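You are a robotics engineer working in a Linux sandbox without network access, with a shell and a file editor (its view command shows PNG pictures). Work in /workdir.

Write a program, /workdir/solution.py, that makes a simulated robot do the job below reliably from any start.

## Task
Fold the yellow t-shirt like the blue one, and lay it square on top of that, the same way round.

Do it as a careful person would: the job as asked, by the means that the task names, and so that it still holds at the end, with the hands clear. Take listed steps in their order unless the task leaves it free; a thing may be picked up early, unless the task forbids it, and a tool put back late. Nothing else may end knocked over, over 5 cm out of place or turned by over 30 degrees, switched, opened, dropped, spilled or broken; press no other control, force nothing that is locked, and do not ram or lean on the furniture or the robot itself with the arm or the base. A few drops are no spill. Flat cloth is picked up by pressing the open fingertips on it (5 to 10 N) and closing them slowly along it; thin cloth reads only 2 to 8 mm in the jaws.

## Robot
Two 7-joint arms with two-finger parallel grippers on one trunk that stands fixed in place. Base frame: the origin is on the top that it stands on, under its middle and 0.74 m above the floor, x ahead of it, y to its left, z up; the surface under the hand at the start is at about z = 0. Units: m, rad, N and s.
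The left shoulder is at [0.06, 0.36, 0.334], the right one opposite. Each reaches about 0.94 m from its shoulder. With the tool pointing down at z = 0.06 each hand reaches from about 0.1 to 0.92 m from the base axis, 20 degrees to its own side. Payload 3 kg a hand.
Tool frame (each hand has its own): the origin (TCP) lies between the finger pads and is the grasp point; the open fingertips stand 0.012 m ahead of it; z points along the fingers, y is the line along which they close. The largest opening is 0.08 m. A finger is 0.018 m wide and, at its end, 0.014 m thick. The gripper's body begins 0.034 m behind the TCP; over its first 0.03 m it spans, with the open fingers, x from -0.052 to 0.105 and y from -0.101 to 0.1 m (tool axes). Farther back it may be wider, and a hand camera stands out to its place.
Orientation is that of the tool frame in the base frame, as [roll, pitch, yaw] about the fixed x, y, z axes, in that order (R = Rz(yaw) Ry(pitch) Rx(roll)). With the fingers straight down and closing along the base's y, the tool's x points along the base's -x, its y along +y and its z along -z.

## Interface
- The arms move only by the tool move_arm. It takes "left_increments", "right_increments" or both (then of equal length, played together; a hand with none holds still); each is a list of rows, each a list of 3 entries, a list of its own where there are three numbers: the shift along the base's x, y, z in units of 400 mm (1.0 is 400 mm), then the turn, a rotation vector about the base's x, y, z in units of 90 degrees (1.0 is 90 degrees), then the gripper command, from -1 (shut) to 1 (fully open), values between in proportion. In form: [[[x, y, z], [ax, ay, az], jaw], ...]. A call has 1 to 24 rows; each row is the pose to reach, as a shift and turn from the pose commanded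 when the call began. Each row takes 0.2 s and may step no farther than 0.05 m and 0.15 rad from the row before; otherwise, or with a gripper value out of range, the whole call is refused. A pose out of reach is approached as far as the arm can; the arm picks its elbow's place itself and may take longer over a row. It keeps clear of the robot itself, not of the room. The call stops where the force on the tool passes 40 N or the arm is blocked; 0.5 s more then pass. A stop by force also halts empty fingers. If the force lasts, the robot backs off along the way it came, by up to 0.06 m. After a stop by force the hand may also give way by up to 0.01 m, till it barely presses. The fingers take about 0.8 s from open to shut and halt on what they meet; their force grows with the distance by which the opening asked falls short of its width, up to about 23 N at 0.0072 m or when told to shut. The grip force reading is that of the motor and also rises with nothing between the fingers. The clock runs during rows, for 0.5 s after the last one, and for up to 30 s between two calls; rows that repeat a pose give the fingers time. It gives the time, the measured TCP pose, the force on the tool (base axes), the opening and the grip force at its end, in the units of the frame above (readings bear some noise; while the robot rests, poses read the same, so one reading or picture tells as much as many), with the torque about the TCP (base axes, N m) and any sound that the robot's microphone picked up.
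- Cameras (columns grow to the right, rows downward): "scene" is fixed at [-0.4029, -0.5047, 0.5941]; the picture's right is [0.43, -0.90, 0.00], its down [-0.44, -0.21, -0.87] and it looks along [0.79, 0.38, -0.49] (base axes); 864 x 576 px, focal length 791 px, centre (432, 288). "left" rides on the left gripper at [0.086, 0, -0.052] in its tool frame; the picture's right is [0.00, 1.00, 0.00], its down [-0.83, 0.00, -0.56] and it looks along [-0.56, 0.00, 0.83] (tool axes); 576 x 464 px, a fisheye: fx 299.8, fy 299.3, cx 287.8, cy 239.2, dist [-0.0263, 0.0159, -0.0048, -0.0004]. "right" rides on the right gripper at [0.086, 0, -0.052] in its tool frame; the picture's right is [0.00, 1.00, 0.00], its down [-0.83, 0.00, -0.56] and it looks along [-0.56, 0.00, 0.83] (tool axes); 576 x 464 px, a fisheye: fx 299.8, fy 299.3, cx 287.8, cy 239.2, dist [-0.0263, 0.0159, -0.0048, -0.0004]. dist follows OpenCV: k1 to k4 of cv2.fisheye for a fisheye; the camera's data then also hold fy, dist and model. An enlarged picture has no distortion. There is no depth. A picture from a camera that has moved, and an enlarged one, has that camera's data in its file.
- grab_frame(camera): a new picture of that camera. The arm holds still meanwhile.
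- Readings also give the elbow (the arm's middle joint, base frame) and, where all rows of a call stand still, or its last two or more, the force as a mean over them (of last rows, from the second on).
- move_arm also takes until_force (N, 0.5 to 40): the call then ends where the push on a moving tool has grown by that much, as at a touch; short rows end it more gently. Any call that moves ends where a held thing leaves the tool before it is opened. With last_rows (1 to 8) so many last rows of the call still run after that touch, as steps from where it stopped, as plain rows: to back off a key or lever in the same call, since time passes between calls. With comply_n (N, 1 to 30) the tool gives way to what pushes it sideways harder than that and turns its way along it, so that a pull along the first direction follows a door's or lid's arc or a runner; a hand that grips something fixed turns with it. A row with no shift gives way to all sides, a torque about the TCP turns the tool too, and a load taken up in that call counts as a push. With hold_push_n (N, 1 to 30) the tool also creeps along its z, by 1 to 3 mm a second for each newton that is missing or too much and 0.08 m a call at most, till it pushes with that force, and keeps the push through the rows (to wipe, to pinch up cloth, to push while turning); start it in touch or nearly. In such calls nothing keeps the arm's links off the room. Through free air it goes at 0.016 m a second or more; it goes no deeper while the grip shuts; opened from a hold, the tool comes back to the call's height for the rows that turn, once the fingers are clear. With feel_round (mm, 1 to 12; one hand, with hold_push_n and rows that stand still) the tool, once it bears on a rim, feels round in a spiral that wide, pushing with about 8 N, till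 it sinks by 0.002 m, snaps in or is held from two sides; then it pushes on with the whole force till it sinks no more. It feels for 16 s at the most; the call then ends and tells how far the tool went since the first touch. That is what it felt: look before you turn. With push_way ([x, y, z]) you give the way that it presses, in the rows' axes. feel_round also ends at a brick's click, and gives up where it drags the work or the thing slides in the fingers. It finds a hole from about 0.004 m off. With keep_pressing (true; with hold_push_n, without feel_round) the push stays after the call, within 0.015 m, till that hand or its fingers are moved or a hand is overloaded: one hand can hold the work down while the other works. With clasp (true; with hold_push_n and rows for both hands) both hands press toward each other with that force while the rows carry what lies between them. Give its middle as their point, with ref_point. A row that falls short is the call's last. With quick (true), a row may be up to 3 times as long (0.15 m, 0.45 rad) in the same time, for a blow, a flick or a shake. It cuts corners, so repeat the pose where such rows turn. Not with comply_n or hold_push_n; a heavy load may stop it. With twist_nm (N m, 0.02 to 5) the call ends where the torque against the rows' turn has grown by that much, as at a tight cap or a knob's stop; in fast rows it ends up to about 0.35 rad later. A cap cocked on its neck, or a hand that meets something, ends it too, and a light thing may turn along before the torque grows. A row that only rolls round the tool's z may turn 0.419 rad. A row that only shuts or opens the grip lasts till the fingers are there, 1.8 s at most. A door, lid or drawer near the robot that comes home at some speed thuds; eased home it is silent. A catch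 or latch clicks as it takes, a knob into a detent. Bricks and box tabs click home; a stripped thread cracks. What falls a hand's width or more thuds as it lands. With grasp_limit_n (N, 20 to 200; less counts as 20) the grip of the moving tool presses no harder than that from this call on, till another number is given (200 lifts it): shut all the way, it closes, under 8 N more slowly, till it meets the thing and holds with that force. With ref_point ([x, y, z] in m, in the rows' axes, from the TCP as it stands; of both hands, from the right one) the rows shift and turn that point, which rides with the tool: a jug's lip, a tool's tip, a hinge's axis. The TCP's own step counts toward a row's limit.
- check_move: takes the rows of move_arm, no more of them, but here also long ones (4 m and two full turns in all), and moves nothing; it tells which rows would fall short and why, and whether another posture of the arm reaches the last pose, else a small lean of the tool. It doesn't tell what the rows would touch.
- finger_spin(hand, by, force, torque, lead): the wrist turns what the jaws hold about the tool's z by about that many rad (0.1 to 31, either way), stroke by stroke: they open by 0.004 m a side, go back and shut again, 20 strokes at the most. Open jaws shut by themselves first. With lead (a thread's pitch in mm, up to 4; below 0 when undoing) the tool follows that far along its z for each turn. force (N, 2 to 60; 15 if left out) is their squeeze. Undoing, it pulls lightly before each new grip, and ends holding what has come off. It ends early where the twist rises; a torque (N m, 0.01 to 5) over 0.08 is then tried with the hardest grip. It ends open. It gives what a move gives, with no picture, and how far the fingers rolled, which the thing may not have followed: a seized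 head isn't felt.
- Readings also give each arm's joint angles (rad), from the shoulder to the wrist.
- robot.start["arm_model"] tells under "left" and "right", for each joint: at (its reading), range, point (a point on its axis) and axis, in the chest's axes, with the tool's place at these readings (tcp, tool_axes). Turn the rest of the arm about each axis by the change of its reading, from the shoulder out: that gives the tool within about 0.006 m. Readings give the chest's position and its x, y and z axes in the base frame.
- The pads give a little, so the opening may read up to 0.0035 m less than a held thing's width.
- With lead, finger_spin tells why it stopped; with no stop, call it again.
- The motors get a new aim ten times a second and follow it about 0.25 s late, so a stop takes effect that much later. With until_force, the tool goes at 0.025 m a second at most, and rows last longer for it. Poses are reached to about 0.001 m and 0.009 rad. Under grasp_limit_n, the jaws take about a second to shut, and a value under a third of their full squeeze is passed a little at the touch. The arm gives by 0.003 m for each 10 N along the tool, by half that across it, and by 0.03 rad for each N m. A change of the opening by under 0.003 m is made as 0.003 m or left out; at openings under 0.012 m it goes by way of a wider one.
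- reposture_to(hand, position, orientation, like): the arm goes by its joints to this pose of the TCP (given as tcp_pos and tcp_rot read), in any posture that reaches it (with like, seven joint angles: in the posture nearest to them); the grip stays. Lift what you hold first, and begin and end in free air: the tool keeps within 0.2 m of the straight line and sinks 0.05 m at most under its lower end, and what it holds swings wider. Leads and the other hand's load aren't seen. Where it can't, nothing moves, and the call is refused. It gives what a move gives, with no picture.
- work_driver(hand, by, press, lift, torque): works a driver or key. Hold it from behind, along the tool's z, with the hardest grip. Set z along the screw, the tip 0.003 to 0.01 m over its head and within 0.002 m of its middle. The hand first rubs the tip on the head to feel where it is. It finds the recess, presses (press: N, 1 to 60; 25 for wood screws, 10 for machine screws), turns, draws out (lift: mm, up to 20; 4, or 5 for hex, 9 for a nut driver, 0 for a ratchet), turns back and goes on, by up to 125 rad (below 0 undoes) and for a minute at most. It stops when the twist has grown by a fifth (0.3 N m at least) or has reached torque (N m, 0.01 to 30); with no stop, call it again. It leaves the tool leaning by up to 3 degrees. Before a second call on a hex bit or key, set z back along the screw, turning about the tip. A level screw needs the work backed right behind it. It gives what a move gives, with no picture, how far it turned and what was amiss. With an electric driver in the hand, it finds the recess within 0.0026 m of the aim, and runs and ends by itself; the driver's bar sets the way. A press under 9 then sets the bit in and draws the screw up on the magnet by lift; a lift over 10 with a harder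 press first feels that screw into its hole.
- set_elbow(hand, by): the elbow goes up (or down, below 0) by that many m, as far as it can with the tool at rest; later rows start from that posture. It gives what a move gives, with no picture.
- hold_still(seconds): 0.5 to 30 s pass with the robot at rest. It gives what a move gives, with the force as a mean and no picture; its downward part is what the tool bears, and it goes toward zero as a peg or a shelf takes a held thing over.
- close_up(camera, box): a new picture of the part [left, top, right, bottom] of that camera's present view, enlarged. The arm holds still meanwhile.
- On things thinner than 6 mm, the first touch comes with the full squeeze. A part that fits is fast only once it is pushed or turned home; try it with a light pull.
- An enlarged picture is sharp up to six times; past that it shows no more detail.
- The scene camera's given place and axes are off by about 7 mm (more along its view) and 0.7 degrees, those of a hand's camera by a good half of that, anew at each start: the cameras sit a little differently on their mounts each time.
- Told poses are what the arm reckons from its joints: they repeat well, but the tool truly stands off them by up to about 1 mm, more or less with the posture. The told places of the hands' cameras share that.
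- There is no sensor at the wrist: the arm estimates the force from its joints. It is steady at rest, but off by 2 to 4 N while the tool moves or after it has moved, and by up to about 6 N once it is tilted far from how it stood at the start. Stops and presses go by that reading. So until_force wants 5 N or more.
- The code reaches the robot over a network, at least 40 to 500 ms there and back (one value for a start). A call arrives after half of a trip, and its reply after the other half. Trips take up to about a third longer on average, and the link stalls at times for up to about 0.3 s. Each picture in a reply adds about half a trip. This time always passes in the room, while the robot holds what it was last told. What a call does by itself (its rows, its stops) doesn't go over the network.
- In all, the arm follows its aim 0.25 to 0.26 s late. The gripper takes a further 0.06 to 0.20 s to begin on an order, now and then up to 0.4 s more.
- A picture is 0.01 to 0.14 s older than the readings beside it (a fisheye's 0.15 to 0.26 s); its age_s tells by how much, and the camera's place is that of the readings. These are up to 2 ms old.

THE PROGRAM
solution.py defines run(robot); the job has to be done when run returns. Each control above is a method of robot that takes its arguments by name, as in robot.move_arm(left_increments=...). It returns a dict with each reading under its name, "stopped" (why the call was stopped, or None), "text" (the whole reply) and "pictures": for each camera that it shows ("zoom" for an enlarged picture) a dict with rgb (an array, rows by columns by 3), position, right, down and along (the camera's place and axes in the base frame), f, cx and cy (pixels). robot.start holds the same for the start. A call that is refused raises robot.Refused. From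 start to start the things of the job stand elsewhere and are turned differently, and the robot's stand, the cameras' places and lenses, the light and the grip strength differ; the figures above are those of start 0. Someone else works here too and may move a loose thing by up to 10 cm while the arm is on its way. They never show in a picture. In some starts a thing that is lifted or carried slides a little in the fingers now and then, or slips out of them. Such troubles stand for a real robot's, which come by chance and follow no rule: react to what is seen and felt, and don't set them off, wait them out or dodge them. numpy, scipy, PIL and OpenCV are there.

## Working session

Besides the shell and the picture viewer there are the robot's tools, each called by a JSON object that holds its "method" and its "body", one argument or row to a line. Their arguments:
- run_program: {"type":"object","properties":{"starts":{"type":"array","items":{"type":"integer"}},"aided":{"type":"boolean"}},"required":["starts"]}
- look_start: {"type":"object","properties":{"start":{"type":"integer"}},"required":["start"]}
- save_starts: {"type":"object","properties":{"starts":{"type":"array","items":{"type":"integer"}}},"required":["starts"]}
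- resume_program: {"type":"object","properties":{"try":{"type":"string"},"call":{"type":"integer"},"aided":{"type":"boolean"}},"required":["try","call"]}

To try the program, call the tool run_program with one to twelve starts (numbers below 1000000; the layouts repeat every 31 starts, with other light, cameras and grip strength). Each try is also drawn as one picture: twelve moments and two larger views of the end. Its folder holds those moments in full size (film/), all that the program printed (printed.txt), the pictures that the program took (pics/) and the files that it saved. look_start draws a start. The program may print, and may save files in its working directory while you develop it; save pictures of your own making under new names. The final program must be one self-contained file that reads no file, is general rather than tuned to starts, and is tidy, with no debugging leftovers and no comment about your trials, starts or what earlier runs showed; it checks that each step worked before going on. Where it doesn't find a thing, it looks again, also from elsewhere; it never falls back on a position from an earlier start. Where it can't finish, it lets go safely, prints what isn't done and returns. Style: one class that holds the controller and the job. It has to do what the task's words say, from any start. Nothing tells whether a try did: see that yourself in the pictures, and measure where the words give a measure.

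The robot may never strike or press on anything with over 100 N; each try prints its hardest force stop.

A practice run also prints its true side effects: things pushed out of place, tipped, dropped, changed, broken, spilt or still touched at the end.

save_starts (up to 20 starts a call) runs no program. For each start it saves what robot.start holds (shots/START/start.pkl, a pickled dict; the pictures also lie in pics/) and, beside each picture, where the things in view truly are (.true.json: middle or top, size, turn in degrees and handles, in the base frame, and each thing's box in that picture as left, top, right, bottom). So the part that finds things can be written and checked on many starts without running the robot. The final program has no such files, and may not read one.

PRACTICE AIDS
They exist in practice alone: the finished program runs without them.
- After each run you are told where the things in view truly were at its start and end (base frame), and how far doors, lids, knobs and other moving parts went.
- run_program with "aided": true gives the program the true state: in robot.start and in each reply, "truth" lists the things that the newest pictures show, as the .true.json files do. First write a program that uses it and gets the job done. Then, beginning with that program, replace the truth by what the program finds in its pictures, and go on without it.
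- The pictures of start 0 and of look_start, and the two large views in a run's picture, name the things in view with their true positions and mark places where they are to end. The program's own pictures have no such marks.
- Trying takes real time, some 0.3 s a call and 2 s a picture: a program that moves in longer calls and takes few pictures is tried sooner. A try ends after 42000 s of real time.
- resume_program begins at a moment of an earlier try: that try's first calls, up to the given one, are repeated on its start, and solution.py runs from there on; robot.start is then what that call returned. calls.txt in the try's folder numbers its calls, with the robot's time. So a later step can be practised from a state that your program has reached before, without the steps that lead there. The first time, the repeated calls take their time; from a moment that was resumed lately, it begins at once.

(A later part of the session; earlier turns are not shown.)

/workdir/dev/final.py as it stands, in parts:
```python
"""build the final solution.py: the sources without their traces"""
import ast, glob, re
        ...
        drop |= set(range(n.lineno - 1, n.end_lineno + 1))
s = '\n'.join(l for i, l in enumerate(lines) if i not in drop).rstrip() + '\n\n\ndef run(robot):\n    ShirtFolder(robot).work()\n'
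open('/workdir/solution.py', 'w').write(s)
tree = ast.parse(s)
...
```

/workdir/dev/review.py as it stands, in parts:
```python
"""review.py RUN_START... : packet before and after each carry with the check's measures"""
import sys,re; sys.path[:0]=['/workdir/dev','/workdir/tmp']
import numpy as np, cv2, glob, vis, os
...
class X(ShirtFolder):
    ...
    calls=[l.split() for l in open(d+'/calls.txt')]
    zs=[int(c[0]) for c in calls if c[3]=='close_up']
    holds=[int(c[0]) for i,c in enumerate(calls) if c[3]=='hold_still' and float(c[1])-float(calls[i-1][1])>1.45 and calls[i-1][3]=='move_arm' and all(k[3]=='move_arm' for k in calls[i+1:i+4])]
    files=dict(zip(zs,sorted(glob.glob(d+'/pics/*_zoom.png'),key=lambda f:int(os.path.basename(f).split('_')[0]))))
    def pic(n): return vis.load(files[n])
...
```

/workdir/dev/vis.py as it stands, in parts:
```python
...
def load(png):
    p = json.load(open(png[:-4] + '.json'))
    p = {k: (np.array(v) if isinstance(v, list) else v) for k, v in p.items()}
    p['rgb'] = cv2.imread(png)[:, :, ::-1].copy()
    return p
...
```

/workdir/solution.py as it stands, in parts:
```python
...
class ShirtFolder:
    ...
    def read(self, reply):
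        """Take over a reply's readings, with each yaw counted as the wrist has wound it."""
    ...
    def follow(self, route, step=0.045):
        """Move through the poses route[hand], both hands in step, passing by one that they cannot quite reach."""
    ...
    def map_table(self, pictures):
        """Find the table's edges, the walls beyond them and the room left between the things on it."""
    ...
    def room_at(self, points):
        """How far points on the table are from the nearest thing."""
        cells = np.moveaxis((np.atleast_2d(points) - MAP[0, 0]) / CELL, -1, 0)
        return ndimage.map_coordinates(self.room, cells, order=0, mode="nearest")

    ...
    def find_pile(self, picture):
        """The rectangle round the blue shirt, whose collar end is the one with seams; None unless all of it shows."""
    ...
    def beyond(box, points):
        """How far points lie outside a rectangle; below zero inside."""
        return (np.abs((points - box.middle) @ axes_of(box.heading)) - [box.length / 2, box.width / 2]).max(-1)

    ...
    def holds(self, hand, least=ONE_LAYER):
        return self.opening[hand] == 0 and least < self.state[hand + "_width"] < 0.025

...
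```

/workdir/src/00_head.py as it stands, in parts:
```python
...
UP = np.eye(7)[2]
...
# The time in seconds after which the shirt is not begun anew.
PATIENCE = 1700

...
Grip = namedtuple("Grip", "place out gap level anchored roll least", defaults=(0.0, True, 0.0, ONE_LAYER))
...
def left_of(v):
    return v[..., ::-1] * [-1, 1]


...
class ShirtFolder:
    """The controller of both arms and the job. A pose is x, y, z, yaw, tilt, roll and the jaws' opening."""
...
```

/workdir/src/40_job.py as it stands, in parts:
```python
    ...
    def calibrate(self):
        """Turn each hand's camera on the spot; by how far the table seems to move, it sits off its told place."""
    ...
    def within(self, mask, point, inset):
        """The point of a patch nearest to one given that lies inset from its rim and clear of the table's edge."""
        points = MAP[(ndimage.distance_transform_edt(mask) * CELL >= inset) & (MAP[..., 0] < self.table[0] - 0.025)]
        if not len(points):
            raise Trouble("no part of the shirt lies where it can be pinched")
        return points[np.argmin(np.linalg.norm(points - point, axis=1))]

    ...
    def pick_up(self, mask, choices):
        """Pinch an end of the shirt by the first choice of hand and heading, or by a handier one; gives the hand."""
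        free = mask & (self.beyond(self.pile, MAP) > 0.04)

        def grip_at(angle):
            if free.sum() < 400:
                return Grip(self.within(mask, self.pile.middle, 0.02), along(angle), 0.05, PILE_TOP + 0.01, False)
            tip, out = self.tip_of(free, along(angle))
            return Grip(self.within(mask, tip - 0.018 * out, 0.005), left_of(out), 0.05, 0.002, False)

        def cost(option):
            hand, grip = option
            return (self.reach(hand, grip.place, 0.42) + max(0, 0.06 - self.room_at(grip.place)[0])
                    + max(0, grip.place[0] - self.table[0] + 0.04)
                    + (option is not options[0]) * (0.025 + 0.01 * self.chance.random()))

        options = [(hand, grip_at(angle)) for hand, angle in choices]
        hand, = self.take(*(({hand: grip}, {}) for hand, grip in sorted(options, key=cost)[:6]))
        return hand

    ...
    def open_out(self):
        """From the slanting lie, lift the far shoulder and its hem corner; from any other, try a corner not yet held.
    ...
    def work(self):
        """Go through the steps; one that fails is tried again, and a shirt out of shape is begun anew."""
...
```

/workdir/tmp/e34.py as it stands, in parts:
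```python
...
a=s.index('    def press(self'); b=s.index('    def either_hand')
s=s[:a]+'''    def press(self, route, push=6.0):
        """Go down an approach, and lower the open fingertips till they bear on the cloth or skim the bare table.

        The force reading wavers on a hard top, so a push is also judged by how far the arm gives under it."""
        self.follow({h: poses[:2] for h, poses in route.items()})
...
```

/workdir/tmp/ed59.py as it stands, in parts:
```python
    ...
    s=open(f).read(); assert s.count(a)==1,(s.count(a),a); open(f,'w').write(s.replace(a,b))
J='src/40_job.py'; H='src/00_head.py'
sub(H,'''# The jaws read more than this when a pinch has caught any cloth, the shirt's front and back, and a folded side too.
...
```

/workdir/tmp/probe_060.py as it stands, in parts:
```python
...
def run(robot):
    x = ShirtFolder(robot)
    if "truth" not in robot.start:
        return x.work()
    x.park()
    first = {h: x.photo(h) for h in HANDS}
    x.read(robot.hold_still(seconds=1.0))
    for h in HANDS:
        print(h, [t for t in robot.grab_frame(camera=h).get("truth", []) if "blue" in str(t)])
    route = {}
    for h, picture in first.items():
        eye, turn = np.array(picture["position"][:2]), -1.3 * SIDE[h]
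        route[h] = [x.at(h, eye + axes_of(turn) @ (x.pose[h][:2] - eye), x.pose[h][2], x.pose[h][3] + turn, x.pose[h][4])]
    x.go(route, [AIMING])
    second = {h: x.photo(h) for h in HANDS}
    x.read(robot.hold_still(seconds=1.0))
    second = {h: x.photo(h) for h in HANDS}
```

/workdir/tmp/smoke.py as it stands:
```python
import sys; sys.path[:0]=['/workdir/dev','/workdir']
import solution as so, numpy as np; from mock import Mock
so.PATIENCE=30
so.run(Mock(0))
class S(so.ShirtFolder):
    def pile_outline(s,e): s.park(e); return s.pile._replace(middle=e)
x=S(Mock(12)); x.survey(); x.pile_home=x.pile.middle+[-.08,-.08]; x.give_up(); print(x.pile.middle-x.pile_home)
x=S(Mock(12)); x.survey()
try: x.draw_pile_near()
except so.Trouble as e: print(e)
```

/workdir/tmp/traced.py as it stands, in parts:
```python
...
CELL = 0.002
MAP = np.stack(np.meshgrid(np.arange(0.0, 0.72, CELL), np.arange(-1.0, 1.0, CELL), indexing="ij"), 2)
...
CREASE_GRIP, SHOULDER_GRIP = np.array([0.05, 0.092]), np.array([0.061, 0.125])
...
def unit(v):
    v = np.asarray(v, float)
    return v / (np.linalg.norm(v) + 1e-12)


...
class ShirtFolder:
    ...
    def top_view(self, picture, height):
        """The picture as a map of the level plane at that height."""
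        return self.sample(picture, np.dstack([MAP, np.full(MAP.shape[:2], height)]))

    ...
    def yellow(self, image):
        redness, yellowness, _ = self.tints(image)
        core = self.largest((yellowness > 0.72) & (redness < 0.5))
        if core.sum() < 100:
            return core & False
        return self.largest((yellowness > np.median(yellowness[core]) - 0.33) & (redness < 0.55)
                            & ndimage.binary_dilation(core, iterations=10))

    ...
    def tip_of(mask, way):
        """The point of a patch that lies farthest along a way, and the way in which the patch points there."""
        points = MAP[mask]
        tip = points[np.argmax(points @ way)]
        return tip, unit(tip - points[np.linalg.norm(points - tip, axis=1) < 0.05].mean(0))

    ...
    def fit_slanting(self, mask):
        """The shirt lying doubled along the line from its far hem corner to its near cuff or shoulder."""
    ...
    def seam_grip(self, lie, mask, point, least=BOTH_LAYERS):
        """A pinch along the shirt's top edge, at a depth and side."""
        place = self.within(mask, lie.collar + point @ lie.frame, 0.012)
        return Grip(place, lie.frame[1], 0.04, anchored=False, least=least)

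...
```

View /workdir/tmp/a.png

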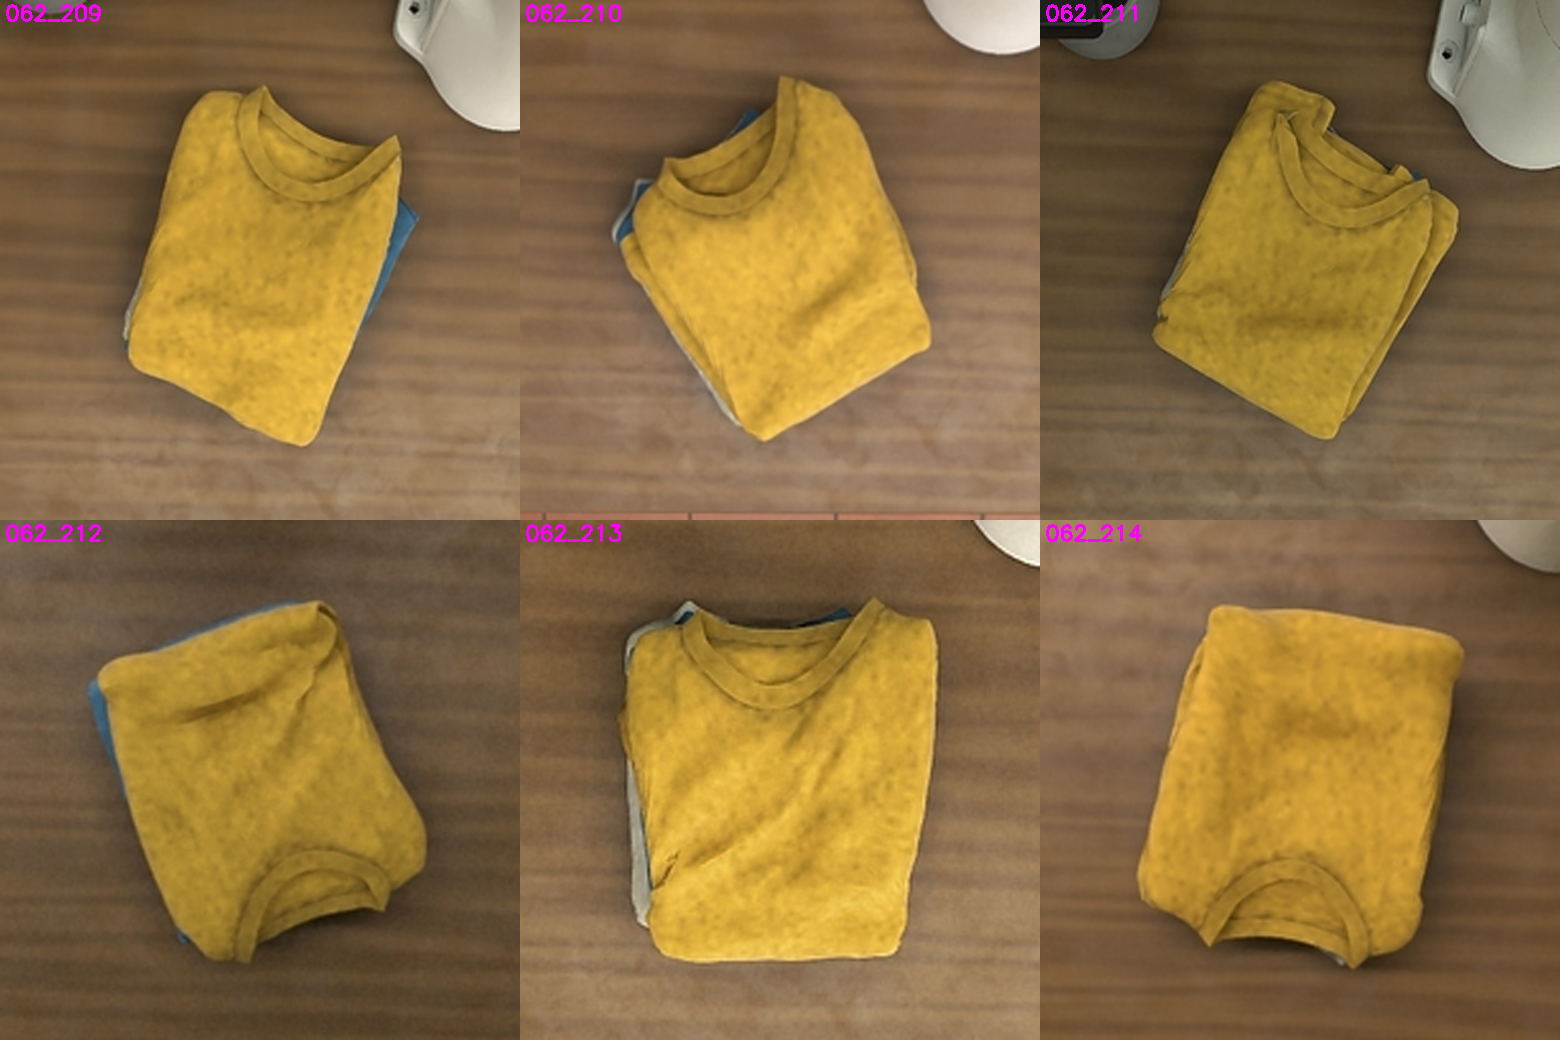

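View /workdir/tmp/r0.png

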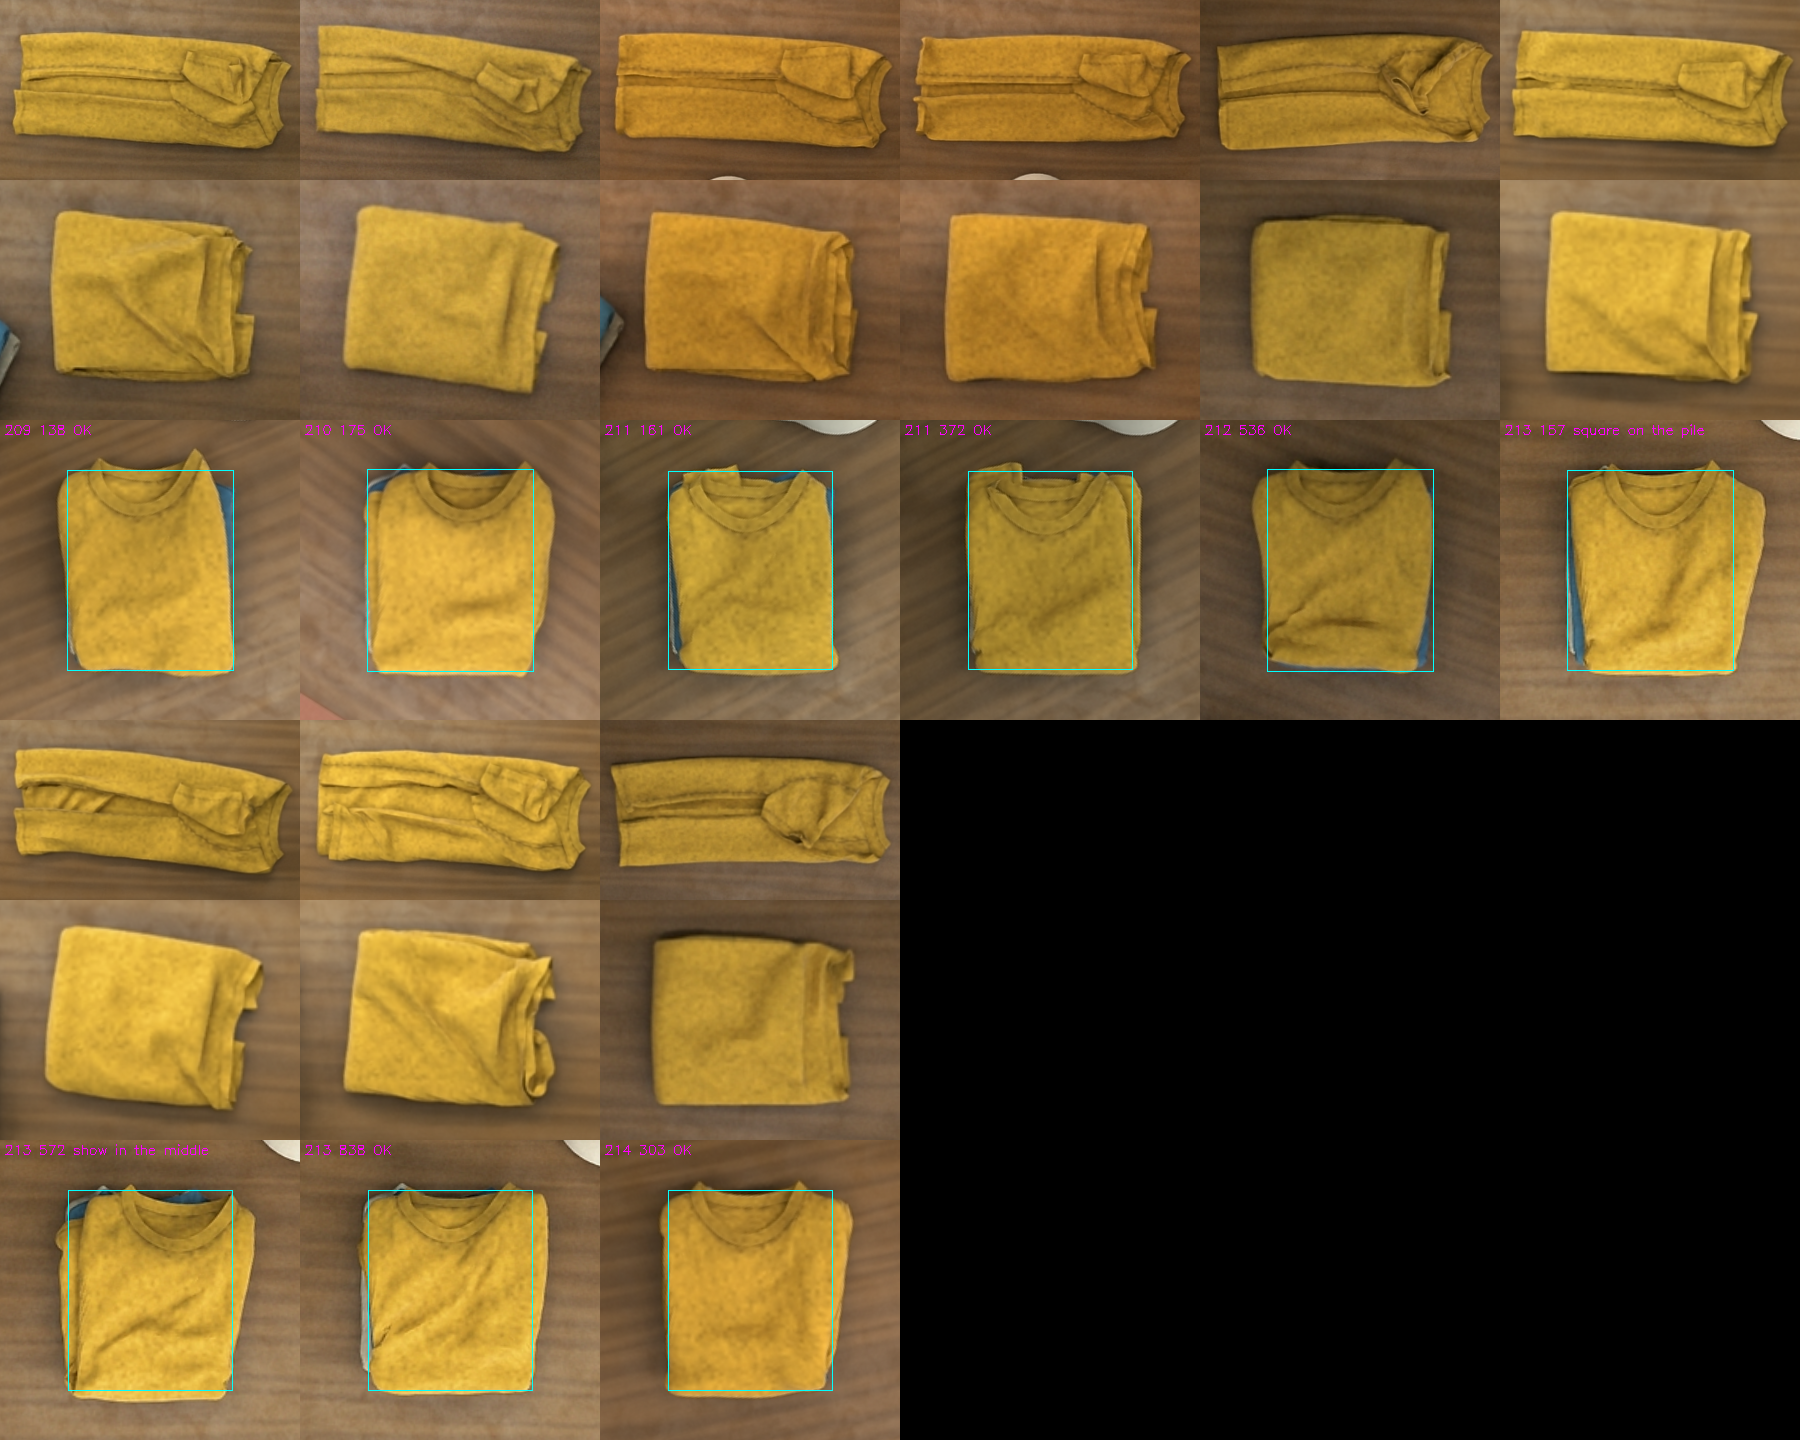

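```bash
cd /workdir; for s in 214 212; do echo == $s; sed -n 45,135p runs/062_start$s/calls.txt | awk '{printf "%s:%s:%s  ", $1,$2,substr($4,1,5)}'; echo; ls runs/062_start$s/film | tr '\n' ' '; done
```

```text
== 214
45:115.1:move_  46:120.2:move_  47:121.5:hold_  48:122.1:grab_  49:122.7:grab_  50:126.3:move_  51:127.7:hold_  52:128.1:close  53:133.8:move_  54:136.8:move_  55:138.2:hold_  56:142.1:move_  57:143.5:hold_  58:144.0:grab_  59:144.5:grab_  60:147.3:move_  61:148.8:hold_  62:149.2:close  63:154.3:move_  64:157.3:move_  65:158.7:hold_  66:162.4:move_  67:163.8:hold_  68:164.1:grab_  69:164.7:grab_  70:167.6:move_  71:169.0:hold_  72:169.5:close  73:174.6:move_  74:177.5:move_  75:178.9:hold_  76:182.8:move_  77:184.1:hold_  78:184.5:grab_  79:185.1:grab_  80:187.9:move_  81:189.2:hold_  82:189.6:close  83:194.8:move_  84:197.8:move_  85:199.2:hold_  86:202.8:move_  87:204.3:hold_  88:204.6:grab_  89:205.3:grab_  90:208.4:move_  91:209.8:hold_  92:210.2:grab_  93:210.8:grab_  94:214.9:move_  95:216.3:hold_  96:216.7:grab_  97:217.5:grab_  98:220.3:move_  99:221.7:hold_  100:222.1:close  101:226.1:move_  102:229.8:move_  103:231.1:move_  104:232.4:move_  105:233.8:move_  106:238.7:move_  107:244.6:move_  108:244.9:grab_  109:249.4:move_  110:249.9:grab_  111:252.3:move_  112:256.1:move_  113:257.4:move_  114:258.7:move_  115:266.8:move_  116:268.6:move_  117:273.2:move_  118:273.5:grab_  119:278.1:move_  120:278.4:grab_  121:280.8:move_  122:284.5:move_  123:285.9:move_  124:287.2:move_  125:295.7:move_  126:299.1:move_  127:304.1:move_  128:306.4:move_  129:310.7:move_  130:312.2:move_  131:317.2:move_  132:318.7:hold_  133:319.1:grab_  134:319.7:grab_  135:322.5:move_  
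00_0s.png 01_33s.png 02_55s.png 03_96s.png 04_145s.png 05_184s.png 06_259s.png 07_330s.png 08_484s.png 09_675s.png 10_755s.png 11_847s.png == 212
45:106.2:move_  46:109.4:move_  47:110.6:hold_  48:110.8:grab_  49:111.1:grab_  50:112.8:hold_  51:113.0:close  52:120.1:move_  53:123.6:move_  54:124.7:move_  55:125.8:move_  56:126.9:move_  57:135.0:move_  58:140.3:move_  59:140.5:grab_  60:144.7:move_  61:144.9:grab_  62:147.0:move_  63:150.6:move_  64:151.7:move_  65:152.8:move_  66:160.4:move_  67:164.6:move_  68:169.8:move_  69:173.3:move_  70:178.5:move_  71:179.8:move_  72:183.8:move_  73:187.4:move_  74:189.9:repos  75:192.5:repos  76:193.7:hold_  77:193.9:grab_  78:194.2:grab_  79:196.4:move_  80:197.6:hold_  81:197.8:close  82:202.7:move_  83:205.5:move_  84:206.7:hold_  85:210.4:move_  86:211.6:hold_  87:211.8:grab_  88:212.1:grab_  89:214.3:move_  90:215.5:hold_  91:215.7:close  92:221.1:move_  93:223.9:move_  94:225.1:hold_  95:228.8:move_  96:230.0:hold_  97:230.2:grab_  98:230.5:grab_  99:232.7:move_  100:233.9:hold_  101:234.1:close  102:238.7:move_  103:242.2:move_  104:243.3:move_  105:244.6:move_  106:245.7:move_  107:246.8:move_  108:259.4:move_  109:264.5:move_  110:264.7:grab_  111:269.5:move_  112:269.7:grab_  113:272.2:move_  114:275.8:move_  115:276.9:move_  116:278.0:move_  117:285.6:move_  118:289.8:move_  119:295.7:move_  120:299.2:move_  121:304.0:move_  122:305.3:move_  123:309.5:move_  124:310.7:hold_  125:310.9:grab_  126:311.2:grab_  127:313.4:move_  128:314.6:hold_  129:314.8:close  130:322.2:move_  131:325.8:move_  132:326.9:move_  133:328.0:move_  134:329.1:move_  135:337.1:move_  
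00_0s.png 01_39s.png 02_91s.png 03_145s.png 04_206s.png 05_341s.png 06_484s.png 07_749s.png 08_879s.png 09_1034s.png 10_1274s.png 11_1488s.png 
```

```bash
cd /workdir; cat > tmp/under.py <<'E'
import sys,os,glob; sys.path[:0]=['/workdir/dev','/workdir/tmp']
from review import *
ims=[]
for s,ns in ((214,(52,82)),(212,(81,91,101))):
    d=f'runs/062_start{s}'; calls=[l.split() for l in open(d+'/calls.txt')]
    zs=[int(c[0]) for c in calls if c[3]=='close_up']
    files=dict(zip(zs,sorted(glob.glob(d+'/pics/*_zoom.png'),key=lambda f:int(os.path.basename(f).split('_')[0]))))
    for n in ns:
        x=X(); p=vis.load(files[n]); v=x.top_view(p,.004); m=x.yellow(v); lie=x.fit_slanting(m)
        g=x.seam_grip(lie,m,SHOULDER_GRIP) if setattr(x,'table',[.65]) is None else 0
        tip,out=x.tip_of(m,unit(lie.corners[0]-lie.corners[-1]))
        print(s,n,lie.shape,round(lie.error,4),g.place,tip)
        v=v[...,::-1].copy()
        for q in (g.place,tip): cv2.circle(v,tuple(((q-MAP[0,0])/CELL).astype(int)[::-1]),5,(255,0,255),1)
        v=np.ascontiguousarray(v[::-1,::-1][:,200:800]); cv2.putText(v,f'{s} {n}',(5,20),0,.7,(255,0,255),2); ims.append(v)
ims.append(ims[0]*0); cv2.imwrite('tmp/a.png',np.vstack([np.hstack(ims[:3]),np.hstack(ims[3:])]))
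E
python tmp/under.py
```

```text
214 52 [ 0.41   0.21   0.061 -0.113 -0.127  1.088 -0.216  0.299] 0.016 [0.484 0.146] [ 0.328 -0.174]
214 82 [ 0.409  0.211  0.062 -0.114 -0.117  1.083 -0.222  0.3  ] 0.0159 [0.484 0.146] [ 0.328 -0.174]
212 81 [ 0.404  0.205  0.049 -0.123 -0.015  1.091 -0.244  0.288] 0.0149 [0.46  0.346] [0.22  0.074]
212 91 [ 0.406  0.204  0.053 -0.115  0.015  1.107 -0.233  0.289] 0.0148 [0.458 0.348] [0.22  0.074]
212 101 [ 0.404  0.205  0.05  -0.122  0.006  1.121 -0.25   0.289] 0.0147 [0.46  0.344] [0.22  0.074]
```

View /workdir/tmp/a.png

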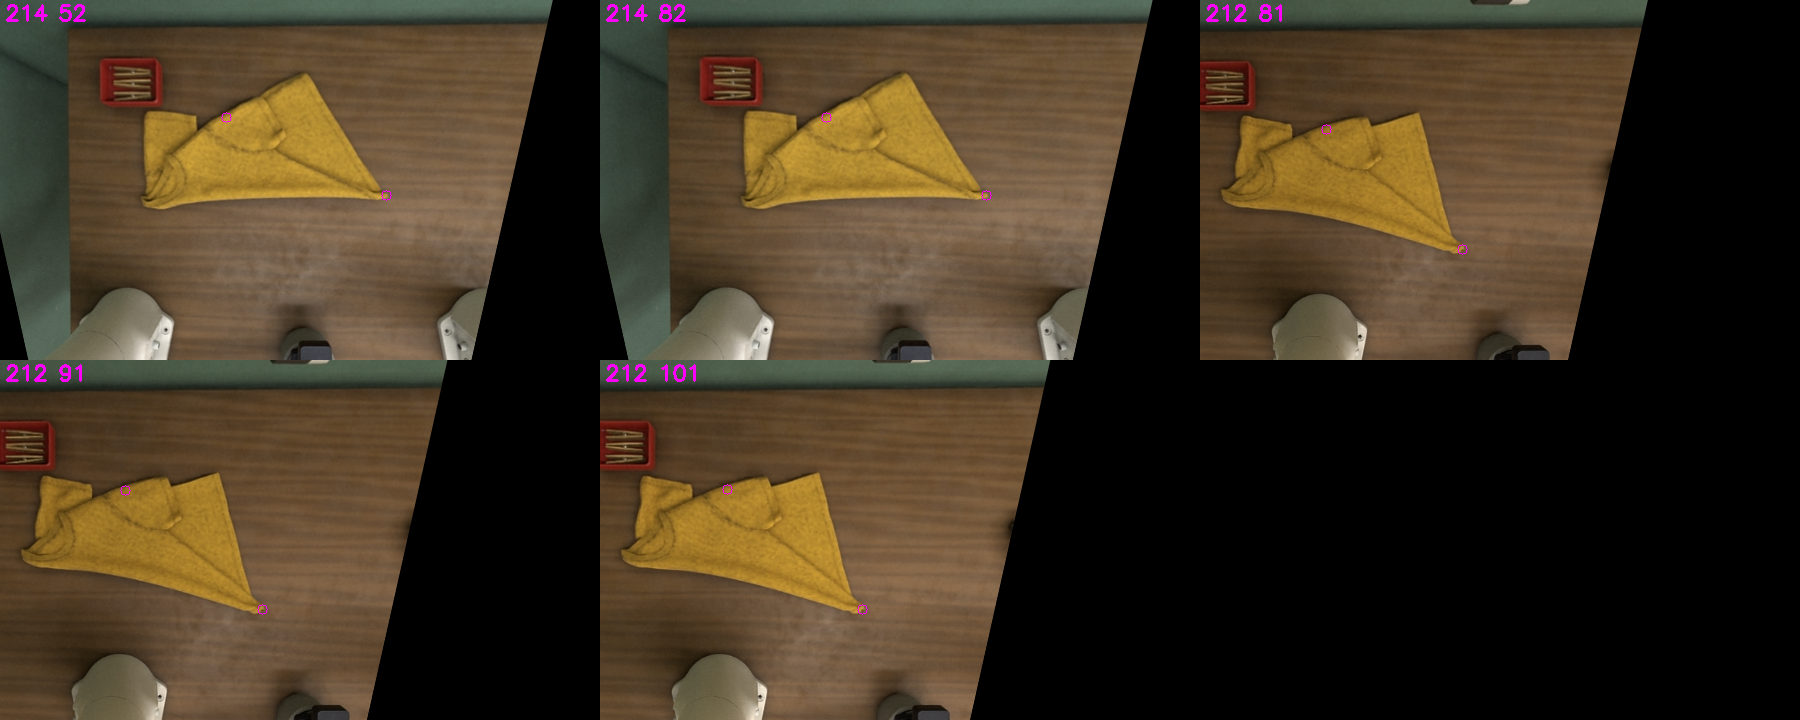

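```bash
cd /workdir; python - <<'E'
f='src/40_job.py'; s=open(f).read()
a='''        free = mask & (self.beyond(self.pile, MAP) > 0.04)
'''
assert s.count(a)==1; s=s.replace(a,a+'''        roomy = mask & (self.room >= min(0.045, self.room[mask].max() / 2))
''')
a='''Grip(self.within(mask, tip - 0.018 * out, 0.005), left_of(out), 0.05, 0.002, False)'''
assert s.count(a)==1; s=s.replace(a,a.replace('(mask,','(roomy,')); open(f,'w').write(s)
E
sed -i 's/^PATIENCE = 1700/PATIENCE = 4100/' src/00_head.py; python dev/final.py | tail -1; cp solution.py tmp/final_063.py; diff tmp/final_062.py tmp/final_063.py
cat > tmp/picks.py <<'E'
import sys,glob,os; sys.path[:0]=['/workdir/dev','/workdir/tmp']
import final_062 as old, final_063 as new, numpy as np, vis
np.set_printoptions(precision=3,suppress=True); same=n=0
for d in sorted(glob.glob('runs/062_*')+glob.glob('runs/059_*')):
    fs=sorted(glob.glob(d+'/pics/*.png'),key=lambda f:int(os.path.basename(f).split('_')[0]))
    for a,b,c in zip(fs,fs[1:],fs[2:]):
        if not(a.endswith('left.png') and b.endswith('right.png') and c.endswith('zoom.png')): continue
        P=dict(left=vis.load(a),right=vis.load(b))
        if min(p['position'][2] for p in P.values())<.58: continue
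        res=[]; x0=None
        for m in (old,new):
            x=m.ShirtFolder.__new__(m.ShirtFolder); x.chance=np.random.default_rng(0)
            if x0 is None:
                piles=[(abs(p.middle[1]-P[h]['position'][1]),p) for h in P if (p:=x.find_pile(P[h]))]
                if piles: pile=min(piles,key=lambda f:f[0])[1]
                x.pile=pile; x.map_table(P); mask=x.yellow(x.top_view(vis.load(c),.012)); x0=x
            else: x.pile,x.room,x.table=x0.pile,x0.room,x0.table
            def take(*o): res.append(next(iter(o[0][0].items()))); return o[0][0]
            x.take=take; x.pick_up(mask,[('left',-.7),*m.product(m.HANDS,np.arange(0,6.2,1.5))])
        n+=1; (h0,g0),(h1,g1)=res
        if h0==h1 and np.allclose(g0.place,g1.place): same+=1
        else: print(c,h0,g0.place,x.room_at(g0.place),'->',h1,g1.place,x.room_at(g1.place),flush=True)
print(same,'of',n,'unchanged')
E
(timeout 420 python tmp/picks.py > tmp/picks.out 2>&1 &)
python - <<'E'
s=open('tmp/final_063.py').read().replace('''    ShirtFolder(robot).work()
''','''    x = ShirtFolder(robot)
    x.calibrate()
    x.hand_over_hand = lambda hand, *a, **k: (print("pinched", hand, x.pose[hand].round(3), x.state[hand + "_width"], x.room_at(x.pose[hand][:2])), x.follow({hand: (x.pose[hand] + 0.2 * UP)[None]}), print("holds", x.holds(hand)), 1 / 0)
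    with suppress(ZeroDivisionError):
        x.open_out()
''')
open('solution.py','w').write(s)
E
```

```text
1407 lines
58c58
< PATIENCE = 1700
---
> PATIENCE = 4100
1000a1001
>         roomy = mask & (self.room >= min(0.045, self.room[mask].max() / 2))
1006c1007
<             return Grip(self.within(mask, tip - 0.018 * out, 0.005), left_of(out), 0.05, 0.002, False)
---
>             return Grip(self.within(roomy, tip - 0.018 * out, 0.005), left_of(out), 0.05, 0.002, False)
```

{"method": "resume_program", "body": {
  "try": "062_start214",
  "call": 47,
  "aided": true
}}

```text
start 214: the program ran to its end; ended at 168 s after 22 calls; force stops 0; side effects: sh tee is still touched; picture: runs/063_start214/film.png
truly, at the start (base frame, m): yellow t-shirt middle [0.198, -0.153, 0.022], its own corners (two of the hem, then the upper outer ends) [[0.143, -0.161, 0.003], [0.203, -0.149, 0.002], [0.212, -0.222, 0.001], [0.188, -0.031, 0.002]], the middle of its top edge [0.252, -0.133, 0.002], 22% lying open; folded blue t-shirt middle [0.287, -0.544, 0.031], turned -105.0 degrees; folded white t-shirt middle [0.296, -0.544, 0.01], turned -107.0 degrees
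truly, at the end (base frame, m): yellow t-shirt middle [0.425, 0.192, 0.058], its own corners (two of the hem, then the upper outer ends) [[0.582, 0.105, 0.005], [0.33, -0.04, 0.002], [0.52, 0.167, 0.055], [0.481, 0.32, 0.209]], the middle of its top edge [0.458, 0.295, 0.101], 37% lying open; wooden peg middle [0.516, 0.34, 0.012], turned -87.0 degrees; wooden peg middle [0.54, 0.34, 0.012], turned 88.0 degrees; peg tin middle [0.54, 0.34, 0.018], turned -90.0 degrees; wooden peg middle [0.563, 0.34, 0.012], turned -92.0 degrees
pinched left [ 4.540e-01  2.910e-01  1.500e-02 -2.297e+00  2.000e-03 -0.000e+00
  0.000e+00] 0.0044 [0.048]
holds True
```

```bash
cd /workdir; cp tmp/final_063.py solution.py; tail -3 solution.py; cat tmp/picks.out
```

```text
def run(robot):
    ShirtFolder(robot).work()
131 of 131 unchanged
```

```bash
cd /workdir; cmp solution.py tmp/final_063.py && echo identical; diff tmp/final_062.py solution.py; grep -n "trace\|truth\|open(\|imwrite\|pickle\|print(" solution.py; awk 'length>120' solution.py | wc -l; timeout 400 python tmp/smoke.py; cat runs/059_*/printed.txt runs/062_*/printed.txt | sed 's/Step [a-z_]* has failed: //' | sort | uniq -c; echo "begun anew:"; grep -l "Step check\|lie flat" runs/059_*/printed.txt runs/062_*/printed.txt | wc -l
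```

```text
identical
58c58
< PATIENCE = 1700
---
> PATIENCE = 4100
1000a1001
>         roomy = mask & (self.room >= min(0.045, self.room[mask].max() / 2))
1006c1007
<             return Grip(self.within(mask, tip - 0.018 * out, 0.005), left_of(out), 0.05, 0.002, False)
---
>             return Grip(self.within(roomy, tip - 0.018 * out, 0.005), left_of(out), 0.05, 0.002, False)
1384:                print(f"Step {steps[done].__name__} has failed: {trouble}.")
1392:        print("Done: the yellow shirt lies folded on the blue one.")
1396:        print("Not done: the yellow shirt does not lie neatly folded on the blue one.")
1402:            print(f"Nor is all put back: {trouble}.")
0
Step open_out has failed: the shirt does not lie spread between its corners.
Not done: the yellow shirt does not lie neatly folded on the blue one.
Not done: the yellow shirt does not lie neatly folded on the blue one.
Nor is all put back: no clear way for the arms.
[0.08 0.08]
the pile does not slide into reach
     12 Done: the yellow shirt lies folded on the blue one.
      1 a hand fell short of its way.
     23 a pinch caught too little.
      6 something stands under a hand.
      2 the collar does not show in the middle.
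      7 the shirt does not come to lie flat.
      3 the shirt does not lie square on the pile.
      4 the shirt is not folded neatly.
      2 the shirt is not of the blue one's size.
      1 the shirt slipped from the fingers.
begun anew:
8
```

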